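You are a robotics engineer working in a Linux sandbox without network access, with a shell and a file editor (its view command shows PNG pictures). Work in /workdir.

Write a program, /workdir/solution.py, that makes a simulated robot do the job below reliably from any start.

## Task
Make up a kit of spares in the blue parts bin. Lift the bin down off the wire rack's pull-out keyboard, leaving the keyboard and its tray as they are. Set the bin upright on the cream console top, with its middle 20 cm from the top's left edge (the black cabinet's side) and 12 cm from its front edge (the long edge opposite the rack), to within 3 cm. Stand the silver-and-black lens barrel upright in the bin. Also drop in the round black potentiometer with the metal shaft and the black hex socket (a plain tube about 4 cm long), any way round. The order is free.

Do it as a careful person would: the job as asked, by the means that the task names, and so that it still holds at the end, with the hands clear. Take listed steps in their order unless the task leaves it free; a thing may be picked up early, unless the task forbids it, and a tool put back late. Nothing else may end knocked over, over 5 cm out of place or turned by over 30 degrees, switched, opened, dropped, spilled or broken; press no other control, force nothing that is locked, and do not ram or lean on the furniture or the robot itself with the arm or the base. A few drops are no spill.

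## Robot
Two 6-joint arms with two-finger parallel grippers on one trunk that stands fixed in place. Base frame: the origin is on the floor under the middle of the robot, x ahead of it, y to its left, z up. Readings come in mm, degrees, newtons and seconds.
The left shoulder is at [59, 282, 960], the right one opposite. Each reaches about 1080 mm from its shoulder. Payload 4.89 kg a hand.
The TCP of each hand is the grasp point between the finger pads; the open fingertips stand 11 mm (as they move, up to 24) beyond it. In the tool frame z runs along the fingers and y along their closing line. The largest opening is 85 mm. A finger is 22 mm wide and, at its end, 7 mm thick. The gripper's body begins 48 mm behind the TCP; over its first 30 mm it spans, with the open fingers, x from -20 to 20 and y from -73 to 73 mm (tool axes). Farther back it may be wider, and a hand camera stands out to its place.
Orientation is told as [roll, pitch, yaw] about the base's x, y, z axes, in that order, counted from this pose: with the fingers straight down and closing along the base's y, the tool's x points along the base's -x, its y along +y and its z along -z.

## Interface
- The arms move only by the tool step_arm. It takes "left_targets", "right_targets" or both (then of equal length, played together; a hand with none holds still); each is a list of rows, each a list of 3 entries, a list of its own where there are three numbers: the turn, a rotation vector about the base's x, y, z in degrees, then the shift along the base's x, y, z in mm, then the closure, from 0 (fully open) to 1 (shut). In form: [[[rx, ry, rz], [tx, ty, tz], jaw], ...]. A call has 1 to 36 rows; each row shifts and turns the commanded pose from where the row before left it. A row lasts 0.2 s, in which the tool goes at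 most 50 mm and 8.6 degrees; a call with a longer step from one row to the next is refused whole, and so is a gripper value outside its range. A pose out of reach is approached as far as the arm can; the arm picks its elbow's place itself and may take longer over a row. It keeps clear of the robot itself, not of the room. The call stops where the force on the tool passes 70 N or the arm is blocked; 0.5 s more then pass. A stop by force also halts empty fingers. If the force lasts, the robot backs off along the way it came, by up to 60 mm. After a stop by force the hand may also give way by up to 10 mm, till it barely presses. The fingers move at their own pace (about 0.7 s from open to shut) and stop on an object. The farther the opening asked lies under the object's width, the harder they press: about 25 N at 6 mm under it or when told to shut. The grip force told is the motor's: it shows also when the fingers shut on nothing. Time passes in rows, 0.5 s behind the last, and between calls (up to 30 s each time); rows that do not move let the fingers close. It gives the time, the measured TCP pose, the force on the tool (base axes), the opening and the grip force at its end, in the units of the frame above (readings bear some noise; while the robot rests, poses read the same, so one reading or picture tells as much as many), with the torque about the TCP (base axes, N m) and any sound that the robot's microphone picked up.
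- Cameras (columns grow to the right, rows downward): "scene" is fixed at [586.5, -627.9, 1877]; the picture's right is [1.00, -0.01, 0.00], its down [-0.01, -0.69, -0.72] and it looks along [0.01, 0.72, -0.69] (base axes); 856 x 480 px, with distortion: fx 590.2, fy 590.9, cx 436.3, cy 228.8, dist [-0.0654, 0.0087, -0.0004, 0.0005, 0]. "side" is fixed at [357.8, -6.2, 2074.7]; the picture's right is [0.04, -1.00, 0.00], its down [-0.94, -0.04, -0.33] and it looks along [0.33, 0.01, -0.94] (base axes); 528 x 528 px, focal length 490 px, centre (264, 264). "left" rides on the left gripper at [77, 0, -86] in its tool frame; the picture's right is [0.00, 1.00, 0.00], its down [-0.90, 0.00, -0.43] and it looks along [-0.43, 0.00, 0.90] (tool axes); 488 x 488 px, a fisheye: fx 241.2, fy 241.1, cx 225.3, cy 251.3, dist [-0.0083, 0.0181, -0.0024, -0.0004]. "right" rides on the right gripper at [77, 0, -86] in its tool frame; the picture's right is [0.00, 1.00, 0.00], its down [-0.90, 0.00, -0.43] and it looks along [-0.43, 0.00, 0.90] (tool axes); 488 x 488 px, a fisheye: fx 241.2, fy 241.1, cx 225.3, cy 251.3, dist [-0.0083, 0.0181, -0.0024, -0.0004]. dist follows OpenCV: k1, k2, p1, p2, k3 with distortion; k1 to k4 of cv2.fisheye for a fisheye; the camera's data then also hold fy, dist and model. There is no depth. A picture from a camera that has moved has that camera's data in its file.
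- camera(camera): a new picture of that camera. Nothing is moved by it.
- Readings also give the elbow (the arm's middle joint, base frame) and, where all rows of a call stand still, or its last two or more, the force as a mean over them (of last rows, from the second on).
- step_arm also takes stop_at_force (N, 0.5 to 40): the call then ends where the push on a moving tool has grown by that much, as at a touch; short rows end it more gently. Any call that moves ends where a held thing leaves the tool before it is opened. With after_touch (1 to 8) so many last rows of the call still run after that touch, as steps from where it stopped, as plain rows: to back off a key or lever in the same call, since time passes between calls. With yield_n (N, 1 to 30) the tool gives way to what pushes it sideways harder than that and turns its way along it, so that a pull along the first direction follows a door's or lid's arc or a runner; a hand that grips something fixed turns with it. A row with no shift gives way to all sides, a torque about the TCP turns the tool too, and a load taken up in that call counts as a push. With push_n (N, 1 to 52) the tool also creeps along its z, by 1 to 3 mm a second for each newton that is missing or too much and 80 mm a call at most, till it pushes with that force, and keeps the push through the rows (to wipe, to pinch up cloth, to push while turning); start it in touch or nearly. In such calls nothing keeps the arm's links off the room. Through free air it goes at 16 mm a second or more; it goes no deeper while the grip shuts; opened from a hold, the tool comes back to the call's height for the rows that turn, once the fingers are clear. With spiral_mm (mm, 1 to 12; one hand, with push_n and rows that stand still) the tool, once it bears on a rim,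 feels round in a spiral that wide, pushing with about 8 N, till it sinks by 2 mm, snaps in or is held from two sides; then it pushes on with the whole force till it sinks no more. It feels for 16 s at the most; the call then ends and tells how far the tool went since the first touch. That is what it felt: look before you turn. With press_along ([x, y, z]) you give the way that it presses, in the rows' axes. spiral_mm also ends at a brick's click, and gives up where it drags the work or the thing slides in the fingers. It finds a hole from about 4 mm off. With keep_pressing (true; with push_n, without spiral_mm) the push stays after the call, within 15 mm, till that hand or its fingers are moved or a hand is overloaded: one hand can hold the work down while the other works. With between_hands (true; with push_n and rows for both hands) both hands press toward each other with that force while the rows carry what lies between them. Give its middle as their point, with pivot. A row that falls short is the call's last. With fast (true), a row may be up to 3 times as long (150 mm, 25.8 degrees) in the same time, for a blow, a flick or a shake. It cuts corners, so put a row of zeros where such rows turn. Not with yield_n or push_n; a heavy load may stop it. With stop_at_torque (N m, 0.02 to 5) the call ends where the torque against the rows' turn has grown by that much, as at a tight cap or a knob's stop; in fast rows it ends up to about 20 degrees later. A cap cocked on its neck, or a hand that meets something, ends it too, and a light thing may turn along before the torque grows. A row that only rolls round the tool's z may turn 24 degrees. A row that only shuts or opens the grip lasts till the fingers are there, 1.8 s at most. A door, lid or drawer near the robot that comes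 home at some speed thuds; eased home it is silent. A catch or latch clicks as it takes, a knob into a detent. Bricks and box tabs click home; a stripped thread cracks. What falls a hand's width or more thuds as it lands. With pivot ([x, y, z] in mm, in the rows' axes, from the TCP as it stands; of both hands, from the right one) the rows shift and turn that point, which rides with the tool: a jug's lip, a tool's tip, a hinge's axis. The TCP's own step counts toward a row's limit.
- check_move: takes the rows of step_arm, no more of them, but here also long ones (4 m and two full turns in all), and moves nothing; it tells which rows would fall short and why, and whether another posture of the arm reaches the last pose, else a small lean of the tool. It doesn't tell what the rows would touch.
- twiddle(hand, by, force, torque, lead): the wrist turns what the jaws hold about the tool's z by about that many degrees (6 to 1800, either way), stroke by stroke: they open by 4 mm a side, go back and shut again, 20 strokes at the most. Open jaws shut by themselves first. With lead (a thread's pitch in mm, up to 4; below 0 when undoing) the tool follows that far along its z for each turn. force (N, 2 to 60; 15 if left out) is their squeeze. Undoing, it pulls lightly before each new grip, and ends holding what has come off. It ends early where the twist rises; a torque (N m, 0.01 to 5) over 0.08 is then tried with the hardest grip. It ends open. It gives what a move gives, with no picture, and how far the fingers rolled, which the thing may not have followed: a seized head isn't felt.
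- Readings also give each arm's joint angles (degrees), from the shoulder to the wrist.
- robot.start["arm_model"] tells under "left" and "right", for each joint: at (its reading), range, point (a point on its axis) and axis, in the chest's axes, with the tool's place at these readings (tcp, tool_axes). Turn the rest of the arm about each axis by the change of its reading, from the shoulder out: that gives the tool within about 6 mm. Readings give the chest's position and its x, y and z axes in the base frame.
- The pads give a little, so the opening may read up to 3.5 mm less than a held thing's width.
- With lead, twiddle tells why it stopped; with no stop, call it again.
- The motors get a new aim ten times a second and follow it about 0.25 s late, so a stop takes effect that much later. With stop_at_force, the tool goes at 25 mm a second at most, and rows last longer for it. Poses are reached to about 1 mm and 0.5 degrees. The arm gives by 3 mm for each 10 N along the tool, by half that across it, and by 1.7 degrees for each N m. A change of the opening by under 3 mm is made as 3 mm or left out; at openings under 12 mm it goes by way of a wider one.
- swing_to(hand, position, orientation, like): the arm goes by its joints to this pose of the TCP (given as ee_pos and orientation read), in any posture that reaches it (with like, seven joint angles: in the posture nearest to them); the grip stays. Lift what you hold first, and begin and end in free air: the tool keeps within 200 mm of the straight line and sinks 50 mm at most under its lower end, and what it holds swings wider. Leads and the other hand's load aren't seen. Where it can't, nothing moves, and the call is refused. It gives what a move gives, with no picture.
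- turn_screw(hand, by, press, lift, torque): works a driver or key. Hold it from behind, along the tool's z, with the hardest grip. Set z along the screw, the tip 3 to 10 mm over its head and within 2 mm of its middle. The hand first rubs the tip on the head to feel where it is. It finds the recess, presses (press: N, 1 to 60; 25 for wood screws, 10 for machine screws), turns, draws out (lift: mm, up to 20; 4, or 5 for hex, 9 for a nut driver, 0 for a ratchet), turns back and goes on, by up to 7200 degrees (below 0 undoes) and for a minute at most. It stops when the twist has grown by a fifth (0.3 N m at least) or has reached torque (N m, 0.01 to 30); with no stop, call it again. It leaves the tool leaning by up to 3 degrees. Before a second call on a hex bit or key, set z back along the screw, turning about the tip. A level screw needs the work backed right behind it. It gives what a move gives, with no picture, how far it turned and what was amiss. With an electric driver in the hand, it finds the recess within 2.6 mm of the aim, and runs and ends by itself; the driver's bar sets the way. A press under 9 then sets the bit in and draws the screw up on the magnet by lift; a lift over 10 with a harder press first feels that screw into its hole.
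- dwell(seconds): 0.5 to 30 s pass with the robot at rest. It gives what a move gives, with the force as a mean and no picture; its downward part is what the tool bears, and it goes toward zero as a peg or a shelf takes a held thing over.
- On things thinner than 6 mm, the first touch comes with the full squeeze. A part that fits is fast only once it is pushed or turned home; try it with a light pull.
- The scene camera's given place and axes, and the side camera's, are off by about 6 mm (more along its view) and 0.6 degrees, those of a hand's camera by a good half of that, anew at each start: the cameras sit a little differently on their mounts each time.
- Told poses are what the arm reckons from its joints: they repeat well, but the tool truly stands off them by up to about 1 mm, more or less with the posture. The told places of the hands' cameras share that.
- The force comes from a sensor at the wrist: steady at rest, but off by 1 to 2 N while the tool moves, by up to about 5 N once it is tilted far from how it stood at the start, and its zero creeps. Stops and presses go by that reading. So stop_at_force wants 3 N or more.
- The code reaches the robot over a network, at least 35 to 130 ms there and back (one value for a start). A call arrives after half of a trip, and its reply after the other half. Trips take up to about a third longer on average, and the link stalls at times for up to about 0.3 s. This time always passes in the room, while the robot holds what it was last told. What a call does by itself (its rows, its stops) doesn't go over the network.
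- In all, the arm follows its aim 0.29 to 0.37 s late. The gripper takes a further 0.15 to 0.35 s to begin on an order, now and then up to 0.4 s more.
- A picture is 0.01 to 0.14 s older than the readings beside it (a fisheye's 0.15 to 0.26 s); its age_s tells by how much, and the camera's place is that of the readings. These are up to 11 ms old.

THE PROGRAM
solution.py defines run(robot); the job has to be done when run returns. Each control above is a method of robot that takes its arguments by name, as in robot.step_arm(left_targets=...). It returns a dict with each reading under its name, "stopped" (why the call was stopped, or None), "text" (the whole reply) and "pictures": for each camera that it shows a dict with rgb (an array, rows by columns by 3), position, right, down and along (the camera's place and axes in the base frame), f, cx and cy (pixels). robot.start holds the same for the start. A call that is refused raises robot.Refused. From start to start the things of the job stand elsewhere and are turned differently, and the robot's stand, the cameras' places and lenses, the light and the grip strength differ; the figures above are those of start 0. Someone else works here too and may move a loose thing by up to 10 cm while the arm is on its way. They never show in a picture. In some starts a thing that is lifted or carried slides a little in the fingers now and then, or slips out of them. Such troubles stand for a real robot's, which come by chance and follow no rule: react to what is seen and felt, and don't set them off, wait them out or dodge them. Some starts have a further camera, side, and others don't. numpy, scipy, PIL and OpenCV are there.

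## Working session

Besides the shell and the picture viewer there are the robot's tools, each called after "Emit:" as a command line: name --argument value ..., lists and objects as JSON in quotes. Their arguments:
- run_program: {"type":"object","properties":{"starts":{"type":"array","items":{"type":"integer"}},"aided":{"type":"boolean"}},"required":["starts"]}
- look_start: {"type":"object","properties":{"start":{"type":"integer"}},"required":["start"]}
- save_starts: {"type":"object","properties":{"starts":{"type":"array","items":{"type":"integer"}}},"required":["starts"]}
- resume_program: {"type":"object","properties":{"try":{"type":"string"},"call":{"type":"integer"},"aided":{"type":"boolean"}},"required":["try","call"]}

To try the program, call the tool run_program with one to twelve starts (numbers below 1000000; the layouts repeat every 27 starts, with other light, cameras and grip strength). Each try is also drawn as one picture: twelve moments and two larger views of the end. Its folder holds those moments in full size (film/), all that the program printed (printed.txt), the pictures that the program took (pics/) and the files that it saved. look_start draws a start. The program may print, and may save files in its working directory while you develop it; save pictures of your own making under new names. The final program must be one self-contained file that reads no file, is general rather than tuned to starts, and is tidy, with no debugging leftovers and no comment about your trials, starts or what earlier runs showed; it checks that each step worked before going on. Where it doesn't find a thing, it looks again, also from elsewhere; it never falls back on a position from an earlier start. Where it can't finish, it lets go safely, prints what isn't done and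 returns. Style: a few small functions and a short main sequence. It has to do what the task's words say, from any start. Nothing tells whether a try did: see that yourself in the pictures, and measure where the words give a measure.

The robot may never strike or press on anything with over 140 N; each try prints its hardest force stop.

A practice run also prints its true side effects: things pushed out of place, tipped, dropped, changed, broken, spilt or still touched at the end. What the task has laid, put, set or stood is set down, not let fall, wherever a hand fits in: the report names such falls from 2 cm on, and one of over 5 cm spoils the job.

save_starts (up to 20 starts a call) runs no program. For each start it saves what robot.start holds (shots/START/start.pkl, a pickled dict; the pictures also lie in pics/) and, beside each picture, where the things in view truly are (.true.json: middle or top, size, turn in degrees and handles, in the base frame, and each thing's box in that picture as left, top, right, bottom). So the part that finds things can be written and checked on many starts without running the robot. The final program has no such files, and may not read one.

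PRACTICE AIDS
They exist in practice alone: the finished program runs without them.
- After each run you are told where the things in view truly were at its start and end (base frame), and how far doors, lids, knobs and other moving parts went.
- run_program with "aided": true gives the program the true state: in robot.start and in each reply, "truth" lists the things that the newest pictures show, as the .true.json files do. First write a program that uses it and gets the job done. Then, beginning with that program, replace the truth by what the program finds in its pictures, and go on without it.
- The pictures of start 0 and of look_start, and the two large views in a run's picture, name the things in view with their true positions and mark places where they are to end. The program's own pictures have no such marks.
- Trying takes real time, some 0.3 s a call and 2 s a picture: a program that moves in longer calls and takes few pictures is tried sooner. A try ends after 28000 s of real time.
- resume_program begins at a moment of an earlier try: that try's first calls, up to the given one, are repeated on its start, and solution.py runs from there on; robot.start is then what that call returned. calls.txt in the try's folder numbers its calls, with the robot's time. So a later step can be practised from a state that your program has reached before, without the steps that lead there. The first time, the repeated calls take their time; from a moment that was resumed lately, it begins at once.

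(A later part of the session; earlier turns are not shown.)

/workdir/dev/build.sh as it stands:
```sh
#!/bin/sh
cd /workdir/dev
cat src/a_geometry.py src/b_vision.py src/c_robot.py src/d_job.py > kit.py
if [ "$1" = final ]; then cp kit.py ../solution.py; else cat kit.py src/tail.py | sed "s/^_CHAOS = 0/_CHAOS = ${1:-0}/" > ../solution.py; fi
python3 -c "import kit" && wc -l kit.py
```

```bash
cd /workdir/dev; cat src/b_vision.py
```

```text
# ---------------------------------------------------------------- pictures

class View:
    """A picture with its camera's geometry; for a hand camera also the tool's pose and the balls in the way."""

    def __init__(self, picture, from_base, tool=None, balls=()):
        self.rgb, self.eye, self.tool, self.balls = picture['rgb'], apply(from_base, picture['position']), tool, balls
        self.axes = np.array([picture[k] for k in ('right', 'down', 'along')]) @ from_base[:3, :3].T
        self.focal = np.array([picture['f'], picture.get('fy', picture['f'])])
        self.centre = np.array([picture['cx'], picture['cy']])
        self.fisheye, self.dist = picture.get('model') == 'fisheye', np.array(picture.get('dist', [0] * 5), float)

    def pixels(self, points):
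        x, y, z = np.moveaxis((points - self.eye) @ self.axes.T, -1, 0)
        off = np.hypot(x, y) + 1e-9
        angle = np.arctan2(off, z)
        radius = angle if self.fisheye else np.tan(np.minimum(angle, 1.1))
        radius = radius * np.polyval([*self.dist[3 if self.fisheye else 1::-1], 1], radius ** 2)
        return self.centre + self.focal * np.stack([x, y], -1) * (radius / off)[..., None]

    def rays(self, pixels):
        undistort = cv2.fisheye.undistortPoints if self.fisheye else cv2.undistortPoints
        flat = undistort(((pixels - self.centre) / self.focal)[:, None], np.eye(3), self.dist)[:, 0]
        return unit(np.c_[flat, np.ones(len(flat))] @ self.axes)

    def colours(self, points):
        return cv2.remap(self.rgb, self.pixels(points).astype(np.float32), None, cv2.INTER_LINEAR)

    def shows(self, points):
        pixels, rays = self.pixels(points), unit(points - self.eye)
        shown = (norm(pixels - self.centre, axis=-1) < 260) & ((pixels > 2) & (pixels < len(self.rgb) - 3)).all(-1)
        for centre, radius in zip(apply(self.tool, self.balls[:, :3]) - self.eye, self.balls[:, 3]):
            if norm(centre) > radius + 20:
                shown &= rays @ centre < np.sqrt(centre @ centre - (radius + 1) ** 2)
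        return shown


def tones(rgb):
    """Brightness, and by how much blue or the warm colours prevail."""
    red, green, blue = np.moveaxis(np.float32(rgb), -1, 0)
    warm = np.maximum(red, green)
    return np.maximum(warm, blue), blue - warm


def blueness(rgb):
    value, cool = tones(rgb)
    return cool / (value + 40)


def morph(image, operation, size):
    return cv2.morphologyEx(np.float32(image), operation, np.ones((size, size)))


def descend(misfit, guess, size):
    simplex = guess + size * np.vstack([np.zeros(len(guess)), np.eye(len(guess))])
    return optimize.minimize(misfit, guess, method='Nelder-Mead', options=dict(initial_simplex=simplex, xatol=0.2, fatol=1))


def fit_edges(contrast, edges, across, place, gaps):
    """Score and pose, near the origin, at which pairs of points across edges have the most contrast."""
    def misfit(values):
        return -np.mean([contrast(*(apply(place(values), edges + side * across) for side in (g, -g))) for g in (gap, gap / 2, gap / 4)])

    values = np.zeros(3)
    for gap in gaps:
        values = descend(misfit, values, gap).x
    return -misfit(values), place(values)


def mount_error(view):
    """How far a hand camera sits off its told place, in the tool's frame, from where it sees the open fingertips."""
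    def contrast(*sides):
        outer, inner = (tones(view.colours(apply(view.tool, side)))[0] + 20 for side in sides)
        return np.clip(np.log(outer / inner), -0.6, 0.6)

    lines = [[(11, 43.5, 8), (11, 48.5, 8), (0.7, 0, 0.7)], [(9, 42.5, 8), (-9, 42.5, 8), (0, -1, 0)],
             [(-11, 42.5, 6), (-11, 42.5, -8), (0, -1, 0)], [(11, 49.5, 7), (11, 49.5, 2), (0, 1, 0)]]
    first, last, outward = np.vstack([lines, np.multiply(lines, (1, -1, 1))]).transpose(1, 0, 2)
    score, fingers = fit_edges(contrast, np.linspace(first, last, 8), outward, pose, (8, 4, 1.5))
    return -fingers[:3, 3] * (score > 0.15)


# ---------------------------------------------------------------- finding the console top

def cream_edge(view, inner, outer):
    """How much each pair of points looks like the cream top beside something darker or redder."""
    (red, light, blue), (red_out, light_out, _) = (np.moveaxis(np.log(view.colours(p) + np.float32(8)), -1, 0) for p in (inner, outer))
    cream = (light > 4.75) & (np.abs(red - light - 0.03) < 0.13) & (np.abs(blue - light + 0.09) < 0.14) & (light_out > 2.2)
    return cream * ramp(light - light_out + 2 * (np.maximum(red_out - light_out, -0.03) - red + light), 0, 0.35)


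def search_top(pictures):
    """Score and base pose of the best front left corner of a cream top anywhere ahead of the robot."""
    middle, span = pose((500, 0, TOP_HEIGHT)), 8 * np.arange(-150, 151)
    views, ground = [View(p, inv(middle)) for p in pictures], grid(span, span)
    edges = [np.float32(sum(cream_edge(v, ground + way, ground - way) for v in views))
             for way in (apply(pose(z=heading), (0, 10, 0)) for heading in range(0, 360, 15))]
    corners = []
    for heading in np.arange(0, 360, 1.5):
        spots = np.float32(apply(pose(z=heading), ground)[..., :2] / 8 + 150)
        front, back, left, right = (cv2.remap(edges[(round(heading / 15) + turn) % 24], spots, None, cv2.INTER_LINEAR) for turn in (0, 12, 18, 6))
        score = cv2.blur(front - back, (100, 1), anchor=(0, 0)) + 0.7 * cv2.blur(left - right, (1, 40), anchor=(0, 0))
        score -= 0.3 * cv2.blur(front, (15, 1), anchor=(14, 0)) + 0.3 * cv2.blur(left, (1, 15), anchor=(0, 14))
        corners.append((score.max(), middle @ pose(z=heading) @ pose(ground.reshape(-1, 3)[score.argmax()])))
    return max(corners, key=lambda corner: corner[0])


def fit_top(view):
    """Score and pose of the top's corner that fits its front and left edges in a close view."""
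    edges = np.linspace(0.02, 1, 60)[:, None] * np.array([[(700, 0, 0)], [(0, 330, 0)]])
    return fit_edges(lambda inner, outer: cream_edge(view, inner, outer), edges, np.array([[(0, 1, 0)], [(1, 0, 0)]]),
                     lambda values: pose((*values[:2], 0), z=values[2] / 8), (24, 12, 4))


# ---------------------------------------------------------------- finding the bin

class BlueOutline:
    """The largest blue patch of a view, as how far it extends in 36 directions."""

    def __init__(self, view):
        mask = np.uint8(blueness(cv2.GaussianBlur(view.rgb, (0, 0), 0.8)) > 0.18)
        outline = max(cv2.findContours(mask, cv2.RETR_EXTERNAL, cv2.CHAIN_APPROX_NONE)[0], key=cv2.contourArea, default=None)
        self.eye, self.area = view.eye, 0 if outline is None else cv2.contourArea(outline)
        if self.area:
            rays = view.rays(np.float64(outline[:, 0]))
            self.middle = unit(rays.min(0) + rays.max(0))
            across = unit(np.cross(self.middle, view.axes[1]))
            self.ways = circle(36) @ [across, np.cross(self.middle, across)]
            self.extents = self.angles(rays).max(0) + 0.5 / view.focal[0]
            self.whole = view.shows(view.eye + rays[self.angles(rays).argmax(0)] + 0.03 * self.ways)

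    def angles(self, rays):
        return np.arctan2(rays @ self.ways.T, (rays @ self.middle)[:, None])

    def misses(self, points):
        """By how many pixels points overhang the patch; where the patch is cut off, they may."""
        over = 300 * (self.angles(points - self.eye).max(0) - self.extents)
        return np.where(self.whole, over, np.minimum(over, 0))


def fit_bin(views, guess=None):
    """The bin's pose from its blue outline, or None."""
    outlines = sorted((o for o in map(BlueOutline, views) if o.area > 5000), key=lambda o: -o.whole.sum())
    if not outlines or outlines[0].whole.sum() < 12:
        return None
    shell, best = np.vstack([bin_ring(-26), bin_ring(30)]), outlines[0]

    def place(values):
        return pose(values[:3], z=values[3], x=values[4], y=values[5])

    def misses(values):
        return np.concatenate([o.misses(apply(place(values), shell)) for o in outlines] + [values[4:] * (0.1, 0.3)])

    middle = best.eye + best.middle * 95 / np.tan(best.extents.mean())
    starts = [(*middle, h, 0, 0) for h in (-45, 0, 45, 90)] if guess is None else [(*guess[:3, 3], bearing(guess[:, 0]), 0, 0)]
    fit = min((optimize.least_squares(misses, start, loss='soft_l1') for start in starts), key=lambda fit: fit.cost)
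    fit = optimize.least_squares(misses, fit.x, loss='cauchy')
    return place(fit.x) if np.percentile(np.abs(fit.fun), 75) < 4 else None


# ---------------------------------------------------------------- finding the parts

class Plan:
    """A view laid flat on the top, a pixel to the mm: where it shows the bare top, and spots that may be parts."""

    def __init__(self, view):
        ground, self.eye = grid(*map(np.arange, TOP_SIZE)), view.eye
        rgb, shown = cv2.GaussianBlur(view.colours(ground), (0, 0), 1), view.shows(ground)
        (value, cool), blue = tones(rgb), blueness(rgb) > 0.22
        bright = np.percentile(value[shown & ~blue], 85)
        cream = morph(np.maximum(value, 0.8 * bright * blue), cv2.MORPH_CLOSE, 71)
        plain = shown & ~blue & (cool > -0.32 * cream) & (cream > 0.45 * bright)
        self.bare = morph(plain & (value > 0.71 * cream), cv2.MORPH_OPEN, 7)
        _, _, stats, middles = cv2.connectedComponentsWithStats(np.uint8(morph(plain & (value < 0.52 * cream), cv2.MORPH_OPEN, 5)))
        self.spots = [middle + (self.eye[:2] - middle) * 10 / self.eye[2] for area, middle in zip(stats[:, 4], middles)
                      if 80 < area < 2000 and 5 < min(middle) and middle[1] < 410 and norm(middle - self.eye[:2]) < 330]

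    def passes(self, points):
        """Whether the lines of sight through points end on the bare top."""
        ends = self.eye[:2] + (points[..., :2] - self.eye[:2]) * self.eye[2] / (self.eye[2] - points[..., 2:])
        return cv2.remap(self.bare, np.float32(ends), None, cv2.INTER_NEAREST) > 0


def fit_standing_lens(views, low, high, bin_place):
    """Score and pose of the lens standing between two corners. Its sides mirror the top, so it is found by its round rim."""
    level, span = grid(*map(np.arange, low, high)) + (0, 0, 44), np.arange(-19, 20)
    offsets = span + 1j * span[:, None]
    ring = (np.abs(np.abs(offsets) - 16) < 3) * np.exp(-2j * np.angle(offsets))
    edges, weights = 0, 0
    for view in views:
        down, across = np.gradient(cv2.GaussianBlur(np.log(view.colours(level)[..., 1] + np.float32(20)), (0, 0), 1))
        weight = view.shows(level) * np.minimum(1, 230 / norm(level - view.eye, axis=-1)) ** 3
        edges, weights = edges + weight * (across + 1j * down) ** 2 / (across ** 2 + down ** 2 + 4e-4), weights + weight
    scores = signal.fftconvolve(edges / (weights + 0.4), ring, 'same').real / np.abs(ring).sum()
    rim = level.reshape(-1, 3)[scores.argmax()]
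    return scores.max(), resting('lens', rim[:2], 0, STANDING, BIN_FLOOR * in_bin(bin_place, rim))


class Closeup:
    """What a view shows around a spot, a pixel to the mm, as gains for drawing each finish there."""

    def __init__(self, view, spot, bin_place):
        middle, span = np.array([*spot, 15]), np.arange(-48, 48)
        self.eye, self.range, ahead = view.eye, norm(middle - view.eye), unit(middle - view.eye)
        across = unit(np.cross(ahead, view.axes[1]))
        self.axes = np.array([across, np.cross(ahead, across), ahead])
        points = middle + grid(span, span) @ self.axes
        rgb, shown = cv2.GaussianBlur(view.colours(points), (0, 0), 0.7), np.float32(view.shows(points))
        value, cool = tones(rgb)
        if in_bin(bin_place, middle):
            shown *= self.paint(np.zeros_like(shown), apply(bin_place, bin_ring(30, inset=3)), 1)
        elif bin_place is not None and bin_place[2, 3] < TALLEST_CLUTTER:
            shown = self.paint(shown, apply(bin_place, np.vstack([bin_ring(-30), bin_ring(30, inset=-2)])), 0)
        self.weight = min(1, 230 / self.range) ** 3 * (shown[36:60, 36:60].mean() > 0.5 and self.range < 400)
        if not self.weight:
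            return
        light = np.percentile(value[shown > 0], 70)
        if in_bin(bin_place, middle):
            odd = stray = ramp(cool / max(np.median(cool[shown > 0]), 10), 0.75, 0.45)
            black, gaudy = odd * ramp(value / light, 0.95, 0.7), 0 * odd
        else:
            shade = value / cv2.blur(morph(np.minimum(value, light), cv2.MORPH_CLOSE, 35) + 1, (9, 9))
            gaudy = np.maximum(ramp(-cool / light, 0.28, 0.4), ramp(blueness(rgb), 0.2, 0.28))
            black = ramp(shade, 0.7, 0.52) * (1 - gaudy)
            odd = ramp(cv2.blur(morph(value, cv2.MORPH_GRADIENT, 3), (3, 3)) / light, 0.05, 0.13)
            stray = np.max([ramp(shade, 0.8, 0.6), ramp(value / light, 0.55, 0.4), gaudy], axis=0)
        metal, mirror = odd * (1 - gaudy) * (1 - 0.5 * black), -black - gaudy
        self.gains = np.dstack([2 * black - 1 - mirror, 2 * metal - 1 - mirror, mirror]) * shown[..., None]
        self.stakes, self.stray = shown[..., None] * np.float32([1, 1, 0]), stray * shown

    def paint(self, canvas, points, colour):
        local = (points - self.eye) @ self.axes.T
        outline = cv2.convexHull(np.int32(16 * (48 + local[:, :2] * self.range / np.maximum(local[:, 2:], 20))))
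        return cv2.fillConvexPoly(canvas, outline, colour, cv2.LINE_AA, 4)

    def match(self, cylinders, finishes):
        """What drawing these cylinders gains, less for what sticks out around them, and the most it could gain."""
        canvas = np.zeros(self.gains.shape, np.uint8)
        for index in np.argsort(-norm(cylinders.mean(1) - self.eye, axis=1)):
            self.paint(canvas, cylinders[index], finishes[index])
        fringe = morph(canvas[..., 2], cv2.MORPH_DILATE, 13) - morph(canvas[..., 2], cv2.MORPH_DILATE, 3)
        gain, stake = np.vdot(canvas, self.gains) - np.vdot(fringe, self.stray), np.vdot(canvas, self.stakes)
        return np.array([max(gain, gain / 5), stake]) * self.weight / 255


def fit_part(name, tip, views, spot, bin_place):
    """Score (up to 1) and pose of a standing or lying part whose black end is near a spot."""
    closeups = [closeup for closeup in (Closeup(view, spot, bin_place) for view in views) if closeup.weight]
    cylinders = np.array([[(*point, end) for end in ends for point in radius * circle(12)] for *ends, radius, _ in PARTS[name]])
    finishes, floor = [finish for *_, finish in PARTS[name]], BIN_FLOOR * in_bin(bin_place, (*spot, 15))

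    def place(values):
        return resting(name, values[:2] - black_end(name, pose(z=4 * values[2], y=tip)), 4 * values[2], tip, floor)

    def misfit(values):
        placed = apply(place(values), cylinders)
        gain, stake = sum((closeup.match(placed, finishes) for closeup in closeups), np.array([0, 200]))
        return -gain / stake

    for size in (4, 2):
        fit = descend(misfit, min((np.r_[spot, h / 4] for h in range(0, 360, 20 if tip == LYING else 360)), key=misfit), size)
        spot = fit.x[:2]
        if fit.fun > -0.1:
            break
    return -fit.fun, place(fit.x)


def black_end(name, place):
    return apply(place, (0, 0, sum(PARTS[name][0][:2]) / 2))[:2]


def find_parts(views, spots, bin_place):
    """The parts' poses. Each spot is tried as each part, in its usual posture first, and the best matches win."""
    spots, found = [spot for i, spot in enumerate(spots) if all(norm(spot - other) > 7 for other in spots[:i])], {}

    def fits(postures):
        return [(*fit_part(name, tip, views, spot, bin_place), name) for name, tip in postures.items() if name not in found for spot in spots]

    def accept(candidates):
        for score, place, name in sorted(candidates, key=lambda fit: -fit[0]):
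            if score > 0.28 and name not in found and all(norm(black_end(name, place) - black_end(*other)) > 16 for other in found.items()):
                found[name] = place

    accept([(*fit_standing_lens(views, (-20, -20), (760, 430), bin_place), 'lens')])
    accept(fits({'socket': LYING, 'potentiometer': LYING}))
    accept(fits({'socket': STANDING, 'potentiometer': STANDING, 'lens': LYING}))
    return found


def find_again(name, view, known, bin_place):
    """The pose of a thing near its known one, from one close view, or None."""
    if name == 'bin':
        return fit_bin([view], known)
    if name == 'lens' and posture(known) == STANDING:
        score, place = fit_standing_lens([view], known[:2, 3] - 40, known[:2, 3] + 40, bin_place)
    else:
        score, place = fit_part(name, posture(known), [view], black_end(name, known), bin_place)
    return place if score > 0.2 else None


def clutter_heights(plans):
    """For each cell of the top, the lowest height at which some line of sight passes it and meets the bare top."""
    cells = grid(*(np.arange(0, size, VOXEL) for size in TOP_SIZE))
    heights = np.full(cells.shape[:2], TALLEST_CLUTTER)
    for plan, z in product(plans, range(0, TALLEST_CLUTTER, VOXEL)):
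        heights[plan.passes(cells + (0, 0, z)) & (heights > z)] = z
    return cells, heights
```

```bash
cd /workdir/dev; cat src/c_robot.py
```

```text
# ---------------------------------------------------------------- the robot in its workplace

class Cell:
    """The robot, and what it has seen of the things around it."""

    def __init__(self, robot):
        self.robot, self.reply, self.from_base = robot, robot.start, np.eye(4)
        self.arms = [Arm(self, 'right'), Arm(self, 'left')]
        self.places, self.handled, self.grasps = {}, None, []
        self.map_clutter([])

    def map_clutter(self, plans):
        cells, heights = clutter_heights(plans)
        for name, place in self.places.items():
            heights[np.maximum(*outside(name, place, cells + (0, 0, min(place[2, 3], 60)))) < 12] = 0
        free = heights.T[..., None] <= np.arange(0, TALLEST_CLUTTER + 1, VOXEL)
        self.clutter = ndimage.distance_transform_edt(free, VOXEL)

    def clearance(self, poses, balls):
        """For each pose, how far the balls that it carries keep off everything but the handled thing."""
        points = apply(np.asarray(poses), balls[:, :3])
        beyond = np.maximum(FURNITURE[:, 0] - points[..., None, :], points[..., None, :] - FURNITURE[:, 1])
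        nearest = np.clip(points, 0, (*TOP_SIZE, TALLEST_CLUTTER))
        clutter = ndimage.map_coordinates(self.clutter, np.moveaxis(nearest / VOXEL, -1, 0), order=1, mode='nearest')
        gaps = [box_distance(beyond).min(-1) - 8, np.hypot(clutter, norm(points - nearest, axis=-1))]
        for name in self.places.keys() - {self.handled}:
            side, end = outside(name, self.places[name], points)
            gaps.append(box_distance(np.stack([np.abs(side) - 2 if name == 'bin' else side, end], -1)))
        return (np.min(gaps, axis=0) - balls[:, 3]).min(-1)

    def picture(self, camera):
        return self.robot.camera(camera=camera)['pictures'][camera]


class Arm:
    """One arm: what it reaches, and how it gets there."""

    def __init__(self, cell, side):
        self.cell, self.side, self.opening, self.parked = cell, side, 85, False
        self.load, self.hold, self.mount_error = np.zeros((0, 4)), None, np.zeros(3)
        model, self.chest = cell.robot.start['arm_model'][side], pose(cell.robot.start['chest position'])
        self.zero, self.limits, self.points, self.axes = (np.delete(np.float64(model[k]), 2, 0) for k in ('at', 'range', 'point', 'axis'))
        self.limits += (8, -8)
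        self.limits[2], self.limits[4] = (14, 150), (20, 160)  # off the straight elbow and the straight wrist
        self.tool = pose(model['tcp'])
        self.tool[:3, :3] = Rotation.from_matrix(np.transpose(model['tool_axes'])).as_matrix()

    def read(self, name):
        return self.cell.reply[f'{self.side}_{name}']

    @property
    def pose(self):
        roll, pitch, yaw = self.read('orientation')
        return self.cell.from_base @ pose(self.read('ee_pos'), z=yaw, y=pitch, x=roll) @ FINGERS_DOWN

    @property
    def holding(self):
        return self.opening == 0 and self.read('gripper_width') > self.hold.least

    def heading(self, point):
        return bearing(point - apply(self.cell.from_base @ self.chest, self.points[0]))

    def twist(self, hand):
        """How far the hand's camera is turned from facing away from the shoulder."""
        return abs((bearing(hand[:, 1]) - 90 - self.heading(hand[:3, 3]) + 180) % 360 - 180)

    def forward(self, joints):
        link, points, axes = self.cell.from_base @ self.chest, [], []
        turns = Rotation.from_rotvec(self.axes * (joints - self.zero)[:, None], degrees=True).as_matrix()
        for turn, point, axis in zip(turns, self.points, self.axes):
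            points.append(apply(link, point))
            axes.append(link[:3, :3] @ axis)
            link = link @ np.vstack([np.c_[turn, point - turn @ point], (0, 0, 0, 1)])
        return link @ self.tool, np.array(points), np.array(axes)

    def solve(self, goal, joints):
        for _ in range(25):
            tool, points, axes = self.forward(joints)
            turn, shift = difference(tool, goal)
            error = np.r_[shift, 300 * np.radians(turn)]
            if np.abs(error).max() < 1:
                return joints, points
            jacobian = np.c_[np.cross(axes, tool[:3, 3] - points), 300 * axes].T
            change = np.degrees(np.linalg.solve(jacobian.T @ jacobian + 50 * np.eye(6), jacobian.T @ error))
            joints = np.clip(joints + change / max(1, np.abs(change).max() / 30), *self.limits.T)
        return None, None

    def reaches(self, poses, joints=np.array([0, 10, 80, 90, 90, 0])):
        """Whether the arm gets to these poses in turn, with its links clear of the room."""
        for goal in poses:
            joints, points = self.solve(goal, joints)
            if joints is None:
                return False
            links = np.linspace(points[1:4], points[2:5], 8).reshape(-1, 3)
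            if self.cell.clearance(np.eye(4), np.insert(links, 3, 60, axis=1)) < 2:
                return False
        return True

    def route(self, goal, margin):
        """The corners of a short way that keeps a margin off the room, or None. A load is kept low."""
        start, balls = self.pose, np.vstack([hand_balls(self.opening), self.load])
        ends = [(end[:3, 3], self.cell.clearance(end, balls)) for end in (start, goal)]

        def clear(first, last):
            poses = between(first, last, 15)
            need = np.min([room - 3 + norm(poses[:, :3, 3] - end, axis=1) / 8 for end, room in ends], axis=0)
            return (self.cell.clearance(poses, balls) >= np.minimum(need, margin)).all()

        def effort(option):
            leave, arrive, detour = option
            length = distance(start, leave) + distance(leave, arrive) + distance(arrive, goal)
            return length + 200 * detour + self.holding * (leave[2, 3] + arrive[2, 3])

        def options():
            asides = [pose(aside) for aside in product((0, -90, 90, 170), (0, -50, -120, -250, 60), (0, 50, 120, 220))]
            steps = ([step for step in (end @ BACK, *(aside @ end for aside in asides)) if clear(end, step)] for end in (start, goal))
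            for leave, arrive, detour in sorted(product(*steps, (False, True)), key=effort):
                untwisted = hand_pose((leave[:3, 3] + arrive[:3, 3]) / 2, self.heading(arrive[:3, 3]), 20)
                inner = [leave, untwisted, arrive] if detour else [leave, arrive]
                if all(map(clear, inner, inner[1:])):
                    yield [*inner, goal]

        for corners in islice(options(), 100):
            way = [between(first, last, 40) for first, last in zip([start, *corners], corners)]
            if self.reaches(np.vstack(way), np.delete(self.read('joint angles'), 2)):
                return corners
        return None

    def send(self, rows, **options):
        self.cell.reply = self.cell.robot.step_arm(**{f'{self.side}_targets': rows}, **options)
        return self.cell.reply['stopped']

    def move(self, goal, step=20, **options):
        """Goes straight to the goal, and tells whether it got there."""
        to_base = inv(self.cell.from_base)
        turn, shift = difference(to_base @ self.pose, to_base @ goal)
        count = int(max(norm(shift), 6 * norm(turn)) / step) + 1
        rows = [[(turn / count).tolist(), (shift / count).tolist(), 1 - self.opening / 85]] * count
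        if max(norm(shift), 3 * norm(turn)) > 1.5:
            for first in range(0, count, 36):
                if self.send(rows[first:first + 36], **options):
                    break
        return distance(self.pose, goal) < 5

    def grip(self, opening):
        if opening != self.opening:
            self.opening = opening
            self.send([[[0, 0, 0], [0, 0, 0], 1 - opening / 85]])
        return self.read('gripper_width')

    def follow(self, goals):
        """Goes to the first of the goals that there is a clear way to."""
        reachable = islice((goal for goal in goals if self.reaches([goal])), 3)
        corners = next(filter(None, (self.route(goal, margin) for goal in reachable for margin in (16, 6))), None)
        if not corners:
            raise Trouble(f'the {self.side} arm has no clear way')
        if not all(self.move(corner, 16 if self.holding else 40) for corner in corners):
            raise Trouble(f'the {self.side} arm stopped short: {self.cell.reply["stopped"]}')

    def park(self):
        if not self.parked:
            self.follow(self.cell.from_base @ hand_pose((x, 480 if self.side == 'left' else -480, 1380), 0) for x in (380, 440))
            self.parked = True

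    def travel(self, goals):
        """As follow, with the other arm out of the way."""
        next(arm for arm in self.cell.arms if arm is not self).park()
        self.parked = False
        self.follow(goals)

    def view(self):
        balls = np.vstack([hand_balls(self.read('gripper_width')), self.load])
        view = View(self.cell.picture(self.side), self.cell.from_base, self.pose, balls)
        if self.opening == 85 and not self.mount_error.any():
            self.mount_error = mount_error(view)
        view.eye += view.tool[:3, :3] @ self.mount_error
        return view
```

```bash
cd /workdir/dev; cat src/d_job.py; cat src/tail.py
```

```text
# ---------------------------------------------------------------- looking

def look(cell, lookouts, arms):
    """Views from the lookouts, or from near them, each by the first of the arms that reaches it."""
    views = []
    for eye, heading, lean in lookouts:
        poses = [hand_pose(np.add(eye, aside), heading + turn, lean + more) @ pose((-77, 0, 86))
                 for aside in ((0, 0, 0), (0, -30, 10), (0, -70, 30)) for turn in (0, -20, 20) for more in (0, 12, -12)]
        poses = np.array(poses)[cell.clearance(poses, hand_balls(85)) > 15]
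        for arm in arms:
            if any(arm.reaches([p]) for p in poses):
                arm.travel(poses)
                arm.grip(85)
                views.append(arm.view())
                break
    return views


def find_console(cell):
    """Sets the console's frame: roughly from all cameras, then closely by each hand from above its corner."""
    for turn in (0, 30, -60):
        for arm in cell.arms:
            arm.move(arm.pose @ pose(z=turn))
        score, top = search_top([cell.picture(camera) for camera in ('scene', 'left', 'right')])
        if score > 1.5:
            cell.from_base, fits = inv(top), []
            for arm in reversed(cell.arms):
                with suppress(Trouble):
                    fits += map(fit_top, look(cell, LOOKOUTS[:1], [arm]))
            for score, corner in reversed(fits):
                if score > 0.35:
                    cell.from_base = inv(top @ corner)
                    return True
            cell.from_base = np.eye(4)
    return False


def find_bin(cell, views):
    """The bin's pose, on the top if the views show it there, else on the keyboard."""
    place = fit_bin(views)
    if place is not None and place[2, 3] < TALLEST_CLUTTER:
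        return {'bin': place}
    for lookout in KEYBOARD_LOOKOUTS:
        place = fit_bin(look(cell, [lookout], cell.arms))
        if place is not None:
            return {'bin': place}
    return {}


def survey(cell):
    """Finds the bin and the parts anew, from further lookouts if need be, and maps the clutter around them."""
    views, plans, seen = [], [], {}
    for lookouts in (LOOKOUTS, OTHER_LOOKOUTS):
        views += look(cell, lookouts, cell.arms)
        plans += map(Plan, views[len(plans):])
        seen = {'bin': seen['bin']} if 'bin' in seen else find_bin(cell, views)
        spots = [black_end(name, cell.places[name]) for name in PARTS if name in cell.places]
        seen.update(find_parts(views, spots + [spot for plan in plans for spot in plan.spots], seen.get('bin')))
        if len(seen) == len(SIZES):
            break
    cell.places.update(seen)
    cell.map_clutter(plans)
    return seen


def track(cell, arm, name):
    """Checks in a new picture that a thing is still at its place, and returns a shift halfway to where it shows."""
    known = cell.places[name]
    seen = find_again(name, arm.view(), known, cell.places.get('bin'))
    if seen is None or distance(seen, known) > 12:
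        raise Trouble(f'the {name} is not where it was')
    return pose((seen[:3, 3] - known[:3, 3]) / 2)


# ---------------------------------------------------------------- planning

def bin_holds(place):
    """Ways to pinch a wall of the bin."""
    x, y, z, _ = SIZES['bin']
    for (side, end), flip, lean in product(((0, -1), (0, 1), (-1, 0), (1, 0)), (0, 180), range(-35, 36, 5)):
        hand = hand_pose((side * (x - 1), end * (y - 1), z - 14), 90 * side + flip, lean)
        yield Hold(abs(lean) / 5 + 4 * abs(side), hand, 36, 1.2, 7)


def part_holds(name, place):
    """Ways to take a part across its width or, if it lies, from end to end."""
    width, length = 2 * SIZES[name][0], 2 * SIZES[name][2]
    middle, body = place[:3, 3], (*black_end(name, place), place[2, 3])
    if posture(place) == STANDING:
        ways = [(0, middle, heading, 0, width) for heading in range(0, 360, 15)]
    else:
        axis, skews = bearing(place[:, 2]), (0,) if name == 'lens' else (0, -12, 12, -24, 24)
        ways = [(abs(skew) / 4 + abs(roll) / 2, middle if name == 'lens' else body, axis + flip + skew, roll, width)
                for flip, skew, roll in product((0, 180), skews, (0, -6, 6, -12, 12) if len(skews) > 1 else (0,))]
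        ways += [(7 + abs(skew) / 2, middle, axis + flip + skew, 0, length) for flip, skew in product((90, 270), skews[:3]) if skew or name != 'lens']
    for (cost, point, heading, roll, span), lean in product(ways, range(-60, 61, 6)):
        opening, hand = span + 20, hand_pose(point, heading, lean, roll)
        balls = hand_balls(opening)
        lowest = (apply(hand, balls[:, :3])[:, 2] - balls[:, 3]).min()
        floor = place[2, 3] - SIZES[name][2 if posture(place) == STANDING else 0]
        tips = floor + (max(2.5, length - 31) if posture(place) == STANDING and name != 'potentiometer' else 2.5)
        hand = hand @ pose((0, 0, (tips - lowest) / hand[2, 2]))
        yield Hold(cost + (lean / 12) ** 2, inv(place) @ hand, opening, width - 5, span + 2)


def hand_room(cell, hand, hold):
    """The hand's clearance as it comes, closes and goes along its fingers, for each pose."""
    stages = [(hand, hold.most)] + [(hand @ pose((0, 0, -back)), hold.opening) for back in (0, 25, 50, 75)]
    return np.min([cell.clearance(poses, hand_balls(opening)) for poses, opening in stages], axis=0)


def plan_move(cell, name, goals):
    """The arm, hold and goal that move a thing best; a grasp that was tried before costs more. Goals come as (cost, pose)."""
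    place, options = cell.places[name], []
    for hold in bin_holds(place) if name == 'bin' else part_holds(name, place):
        grasp = place @ hold.pose
        room = hand_room(cell, grasp, hold)
        repeats = sum(distance(grasp, old) < 30 and norm(difference(grasp, old)[0]) < 20 for old in cell.grasps)
        options += [(hold.cost + 4 * repeats - 2 * min(room, 10) + arm.twist(grasp) / 20 + 3 * arm.parked, arm, hold)
                    for arm in cell.arms if room > -4]
    costs, ends = np.array([cost for cost, _ in goals]), np.array([end for _, end in goals])
    costs = costs - 2 * np.minimum(cell.clearance(ends, thing_balls(name)), 10)
    for _, arm, hold in sorted(options, key=lambda option: option[0])[:300]:
        if arm.reaches([place @ hold.pose, place @ hold.pose @ BACK]):
            hands = ends @ hold.pose
            room = hand_room(cell, hands, hold)
            totals = costs - 2 * np.minimum(room, 10) + [arm.twist(hand) / 30 for hand in hands]
            for index in np.argsort(totals)[:20]:
                if room[index] > 0 and arm.reaches([hands[index], hands[index] @ BACK, HOVER @ hands[index]]):
                    return arm, hold, ends[index]
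    raise Trouble(f'there is no clear way to take the {name}')


# ---------------------------------------------------------------- handling

def pick(cell, arm, name, hold):
    """Takes a thing, after a last look at it, and lifts it clear."""
    cell.handled, grasp = None, cell.places[name] @ hold.pose
    cell.grasps.append(grasp)
    arm.travel([grasp @ BACK])
    arm.grip(hold.opening)
    cell.handled, arm.hold, grasp = name, hold, track(cell, arm, name) @ grasp
    arm.move(grasp @ BACK)
    if not (arm.move(grasp, stop_at_force=5) and hold.least < arm.grip(0) < hold.most):
        arm.grip(hold.opening)
        arm.move(grasp @ BACK)
        raise Trouble(f'the {name} was missed')
    arm.load = thing_balls(name, inv(hold.pose))
    for back in (0, 75 if name == 'bin' else 20):
        if not (arm.move(pose((0, 0, 8)) @ grasp @ pose((0, 0, -back)), stop_at_force=20) and arm.holding):
            raise Trouble(f'the {name} did not come up')


def lower(arm, height):
    """Lowers what is held until it rests, or the hand is down to a height."""
    arm.move(pose((0, 0, height - arm.pose[2, 3])) @ arm.pose, 4, stop_at_force=7)


def release(arm):
    arm.grip(max(arm.read('gripper_width') + 18, 30))
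    arm.load = arm.load[:0]
    arm.move(arm.pose @ BACK)


def move_thing(cell, name, goals):
    cell.handled = name
    arm, hold, goal = plan_move(cell, name, goals)
    pick(cell, arm, name, hold)
    end = goal @ hold.pose
    arm.travel([HOVER @ end])
    if arm.holding:
        lower(arm, end[2, 3] - 15)
    if not arm.holding or distance(arm.pose, end) > 30:
        raise Trouble(f'the {name} did not get to its place')
    release(arm)
    cell.places[name], cell.handled = goal, None


def let_go(cell):
    """After a failed step: what is still held is set down where it came from, or else where it is."""
    for arm in cell.arms:
        if arm.holding:
            with suppress(Trouble):
                arm.travel(pose((0, 0, height)) @ cell.grasps[-1] for height in (25, 80))
            lower(arm, 0)
            release(arm)
        arm.load = arm.load[:0]
    cell.handled = None


# ---------------------------------------------------------------- the job

def move_part(cell, name, spots, floor):
    """Sets a part down at the best of the spots, which come as (cost, spot); the lens is stood up."""
    tip = STANDING if name == 'lens' else posture(cell.places[name])
    move_thing(cell, name, [(cost, resting(name, spot[:2], heading, tip, floor)) for cost, spot in spots for heading in range(0, 360, 20)])


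def beside_goal(point):
    return outside('bin', pose(BIN_GOAL), point)[0]


def place_bin(cell):
    """Sets the bin on its place, or first moves a part that lies there aside."""
    for name in PARTS.keys() & cell.places.keys():
        middle = cell.places[name][:3, 3]
        if beside_goal(middle) < SIZES[name][0] - 5 and not in_bin(cell.places['bin'], middle):
            spots = product(range(40, 600, 40), range(80, 300, 40))
            return move_part(cell, name, [(norm(spot - middle[:2]) / 20, spot) for spot in spots if beside_goal((*spot, 0)) > 50], 0)
    move_thing(cell, 'bin', [(norm(shift), pose(BIN_GOAL + (*shift, 0), z=turn))
                             for shift in product(range(-12, 13, 4), repeat=2) for turn in (0, 180)])


def stow(cell, name):
    """Sets a part in the bin, apart from the others."""
    level = pose(cell.places['bin'][:3, 3], z=(bearing(cell.places['bin'][:, 0]) + 90) % 180 - 90)
    spots = product(range(-60, 61, 20), range(-30, 31, 30))
    move_part(cell, name, [(norm(np.subtract(spot, SPOTS_IN_BIN[name])) / 8, apply(level, (*spot, 0))) for spot in spots], BIN_FLOOR)


def unfinished(places):
    """The things that were not seen where and as they are to end."""
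    bin_place = places.get('bin')
    done = {name for name in PARTS.keys() & places.keys()
            if in_bin(bin_place, places[name][:3, 3]) and (name != 'lens' or posture(places[name]) == STANDING)}
    if bin_place is not None and distance(bin_place, pose(BIN_GOAL)) < 22 and bin_place[2, 2] > 0.99:
        done.add('bin')
    return [name for name in SIZES if name not in done]


def next_job(seen, tries):
    """The thing to handle next, or None: the bin first, and a part that keeps failing after the others."""
    todo = unfinished(seen)
    doable = [name for name in (['bin'] if 'bin' in todo else todo) if name in seen and tries[name] < 6]
    return min(doable, key=lambda name: tries[name] // 3, default=None)


def make_kit(cell):
    """Surveys and handles one thing in turn, so that each step is checked and, if need be, done again."""
    seen, tries = {}, Counter()
    for _ in range(ROUNDS):
        try:
            seen = survey(cell)
            name = next_job(seen, tries)
            if name is None:
                break
            tries[name] += 1
            seen.pop(name)
            place_bin(cell) if name == 'bin' else stow(cell, name)
        except Trouble as trouble:
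            print(f'Looking again: {trouble}.')
            let_go(cell)
    return unfinished(seen)


def run(robot):
    cell = Cell(robot)
    if not find_console(cell):
        print('Nothing is done: the console top was not found.')
        return
    todo = make_kit(cell)
    for arm in cell.arms:
        with suppress(Trouble):
            arm.park()
    print(f'Not seen in place: the {", the ".join(todo)}.' if todo else 'The kit is made up.')


# ======== development logging
import pickle as _pk, time as _tm, builtins as _bi, traceback as _tb
np.set_printoptions(precision=1, suppress=True, linewidth=200)
_out = None
_L = []
_T = {}
_S = dict(tag='', cell=None, t0=0)
_N = {'socket': 'hex socket', 'potentiometer': 'ten turn potentiometer', 'lens': 'focus lens', 'bin': 'parts bin'}
def log(*a):
    c = _S['cell']; _bi.print(f"{c.reply.get('time', 0):5.0f}" if c else '', *a, file=_out, flush=True)
def print(*a):
    log('PRINT', *a); _bi.print(*a)
def _true(c, n):
    t = _T.get(_N[n])
    if t is None: return None
    return apply(c.from_base, t['centre'] if n != 'bin' else np.add(t['top'], (0, 0, 26)))
_seen = {}
def _picture(self, name):
    r = self.robot.camera(camera=name); _T.update({t['name']: t for t in r.get('truth', [])})
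    for n in _N:
        if _N[n] in _T:
            p = np.array(_T[_N[n]].get('centre') or _T[_N[n]]['top'])
            if n == self.handled and _S['tag'] != 'track_' + n or _S.get('last') == n and n in [k for k in _N if _N[k] in [t['name'] for t in r.get('truth', [])]]: _S['last'] = None; _seen[n] = p
            if n in _seen and norm(p - _seen[n]) > 5: log('   TRUTH moved', n, _true(self, n), 'by', round(norm(p - _seen[n])))
            _seen[n] = p
    tr = _T.get('keyboard tray', {}).get('now')
    if tr and tr != _S.get('tr', 200): log('   TRAY', tr); _S['tr'] = tr
    pic = dict(r['pictures'][name])
    _L.append(dict(cam=name, tag=_S['tag'], pic=pic, truth=dict(_T), now=r.get('truth', []), from_base=self.from_base, places=dict(self.places),
                   load=next((a.load for a in self.arms if a.side == name), None), state={k: v for k, v in self.reply.items() if k not in ('pictures', 'truth')}))
    return r['pictures'][name]
Cell.picture = _picture
def _wrap(name, before=None, after=None, owner=None):
    f = getattr(owner, name) if owner else globals()[name]
    def g(*a, **k):
        if before: before(*a, **k)
        r = f(*a, **k)
        if after: after(r, *a, **k)
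        return r
    setattr(owner, name, g) if owner else globals().__setitem__(name, g)
def _tag(t): _S['tag'] = t
def _after_survey(r, c):
    o = []
    for n in SIZES:
        t = _true(c, n); p = r.get(n)
        o.append(f'{n[:3]} ' + ('NONE' if p is None else f'{p[:3, 3].round()}{"" if n == "bin" else "SL"[posture(p) > 0]}' + (f' e{norm(p[:3, 3] - t):.0f}' if t is not None else '')))
    log('survey', _S['n'], *o, *(f'{k}:{v}' for k, v in _S.pop('sc', {}).items()), f'cpu {_tm.process_time() - _S["t0"]:.0f}')
def _before_survey(c): _S['n'] = _S.get('n', 0) + 1; _tag(f'survey{_S["n"]}')
def _after_console(r, c):
    if 'console top' in _T:
        t = _T['console top']; e = c.from_base @ pose(t['top'], z=t['yaw']) @ pose((-300, -170, 0)); log('console err', e[:2, 3], round(bearing(e[:, 0]), 2), 'yaw', t['yaw'])
def _after_plan(r, c, n, goals):
    arm, hold, goal = r; g = c.places[n] @ hold.pose
    log('plan', n, arm.side, f'cost {hold.cost:.1f} op {hold.opening} head {bearing(g[:, 1]) - 90:.0f} z', g[:3, 2].round(2).tolist(), f'room {hand_room(c, g, hold):.0f} goal', goal[:3, 3].round(), f'room {hand_room(c, goal @ hold.pose, hold):.0f} cpu {_tm.process_time() - _S["t0"]:.0f}')
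def _after_send(r, a, rows, **k):
    rep = a.cell.reply; snd = [l for l in rep['text'].split('\n') if 'sound' in l or 'hear' in l]
    if (r and 'as much as was asked' not in r) or snd or (r and a.opening): log('   stop', a.side, a.pose[:3, 3].round(), 'w', a.read('gripper_width'), 'F', a.read('contact_force'), '' if r and 'as much as was asked' in r else str(r)[:160], snd or '')
_wrap('survey', _before_survey, _after_survey)
_wrap('find_console', lambda c: (_S.update(cell=c), _tag('console')), _after_console)
_wrap('search_top', after=lambda r, p: log('top score', round(float(r[0]), 2)))
_wrap('fit_top', after=lambda r, p: log('top fit', round(float(r[0]), 2), r[1][:2, 3]))
_wrap('find_bin', lambda c, v: _tag('keys'), lambda r, c, v: _tag(f'survey{_S["n"]}'))
_wrap('track', lambda c, a, n: _tag('track_' + n), lambda r, c, a, n: log('   track', n, r[:3, 3], 'err', '' if _true(c, n) is None else (r @ c.places[n])[:3, 3] - _true(c, n)))
_wrap('plan_move', after=_after_plan)
_wrap('lower', lambda a, d: _S.update(last=a.cell.handled), lambda r, a, d: log('   lowered to', round(a.pose[2, 3] - d - 15, 1), 'w', a.read('gripper_width')))
_wrap('send', after=_after_send, owner=Arm)
_wrap('grip', after=lambda r, a, o: log('   shut w', r, 'at', a.pose[:3, 3].round(), 'F', a.read('contact_force')) if o == 0 else None, owner=Arm)
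_wrap('fit_part', after=lambda r, n, tip, v, *a: log('   score', round(r[0], 2)) if len(v) == 1 else _S.setdefault('sc', {}).__setitem__(n[:3] + str(tip), max(round(float(r[0]), 2), _S.get('sc', {}).get(n[:3] + str(tip), 0))))
_wrap('fit_standing_lens', after=lambda r, v, *a: log('   score', round(r[0], 2)) if len(v) == 1 else _S.setdefault('sc', {}).__setitem__('ring', round(float(r[0]), 2)))
_wrap('mount_error', after=lambda r, v: log('   mount', r))
def _after_route(r, a, goal, margin):
    if r and a.holding: log('   way', margin, *(c[:3, 3].round().astype(int).tolist() for c in [a.pose, *r]))
_wrap('route', after=_after_route, owner=Arm)
_CHAOS = 0
_send = Arm.send
def _chaos_send(a, rows, **k):
    n = a.cell.handled
    if _CHAOS and a.holding and len(a.load) and not k and n != 'bin' and len(rows) > 1 and _S.setdefault('drops', Counter())[n] < _CHAOS:
        rng = _S.setdefault('rng', np.random.default_rng(int(abs(sum(a.cell.robot.start['right_ee_pos']) * 10 + a.cell.robot.start['pictures']['scene']['position'][0] * 100))))
        if rng.random() < 0.75:
            _S['drops'][n] += 1; i = rng.integers(len(rows)); rows = [list(r) for r in rows[:i + 1]]
            if n == 'lens' and _S['drops'][n] == 1: rows += [[(inv(a.cell.from_base)[:3, :3] @ a.pose[:3, 1] * (8 if a.pose[2, 0] > 0 else -8)).tolist(), [0, 0, 1], 1]] * 5
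            rows += [[[0, 0, 0], rows[0][1], 1 - (a.read('gripper_width') + 15) / 85]] * 2
            _send(a, rows); log('   CHAOS drop', n, a.pose[:3, 3].round()); _send(a, [[[0, 0, 0], [0, 0, 0], 1]]); _S['last'] = n
            return 'chaos'
    return _send(a, rows, **k)
Arm.send = _chaos_send
_run = run
def run(robot):
    global _out
    _out = open('out.txt', 'w'); _T.update({t['name']: t for t in robot.start.get('truth', [])}); _S['t0'] = _tm.process_time()
    try: _run(robot)
    except Exception: log(_tb.format_exc()); raise
    finally:
        for l in _L: l['pic']['png'] = cv2.imencode('.png', l['pic'].pop('rgb'))[1]
        _pk.dump(_L, open('log.pkl', 'wb'))
```

```bash
cd /workdir/dev; cp -r src src_v2; ./build.sh final; tail -5 ../solution.py
```

```text
922 kit.py
    todo = make_kit(cell)
    for arm in cell.arms:
        with suppress(Trouble):
            arm.park()
    print(f'Not seen in place: the {", the ".join(todo)}.' if todo else 'The kit is made up.')
```

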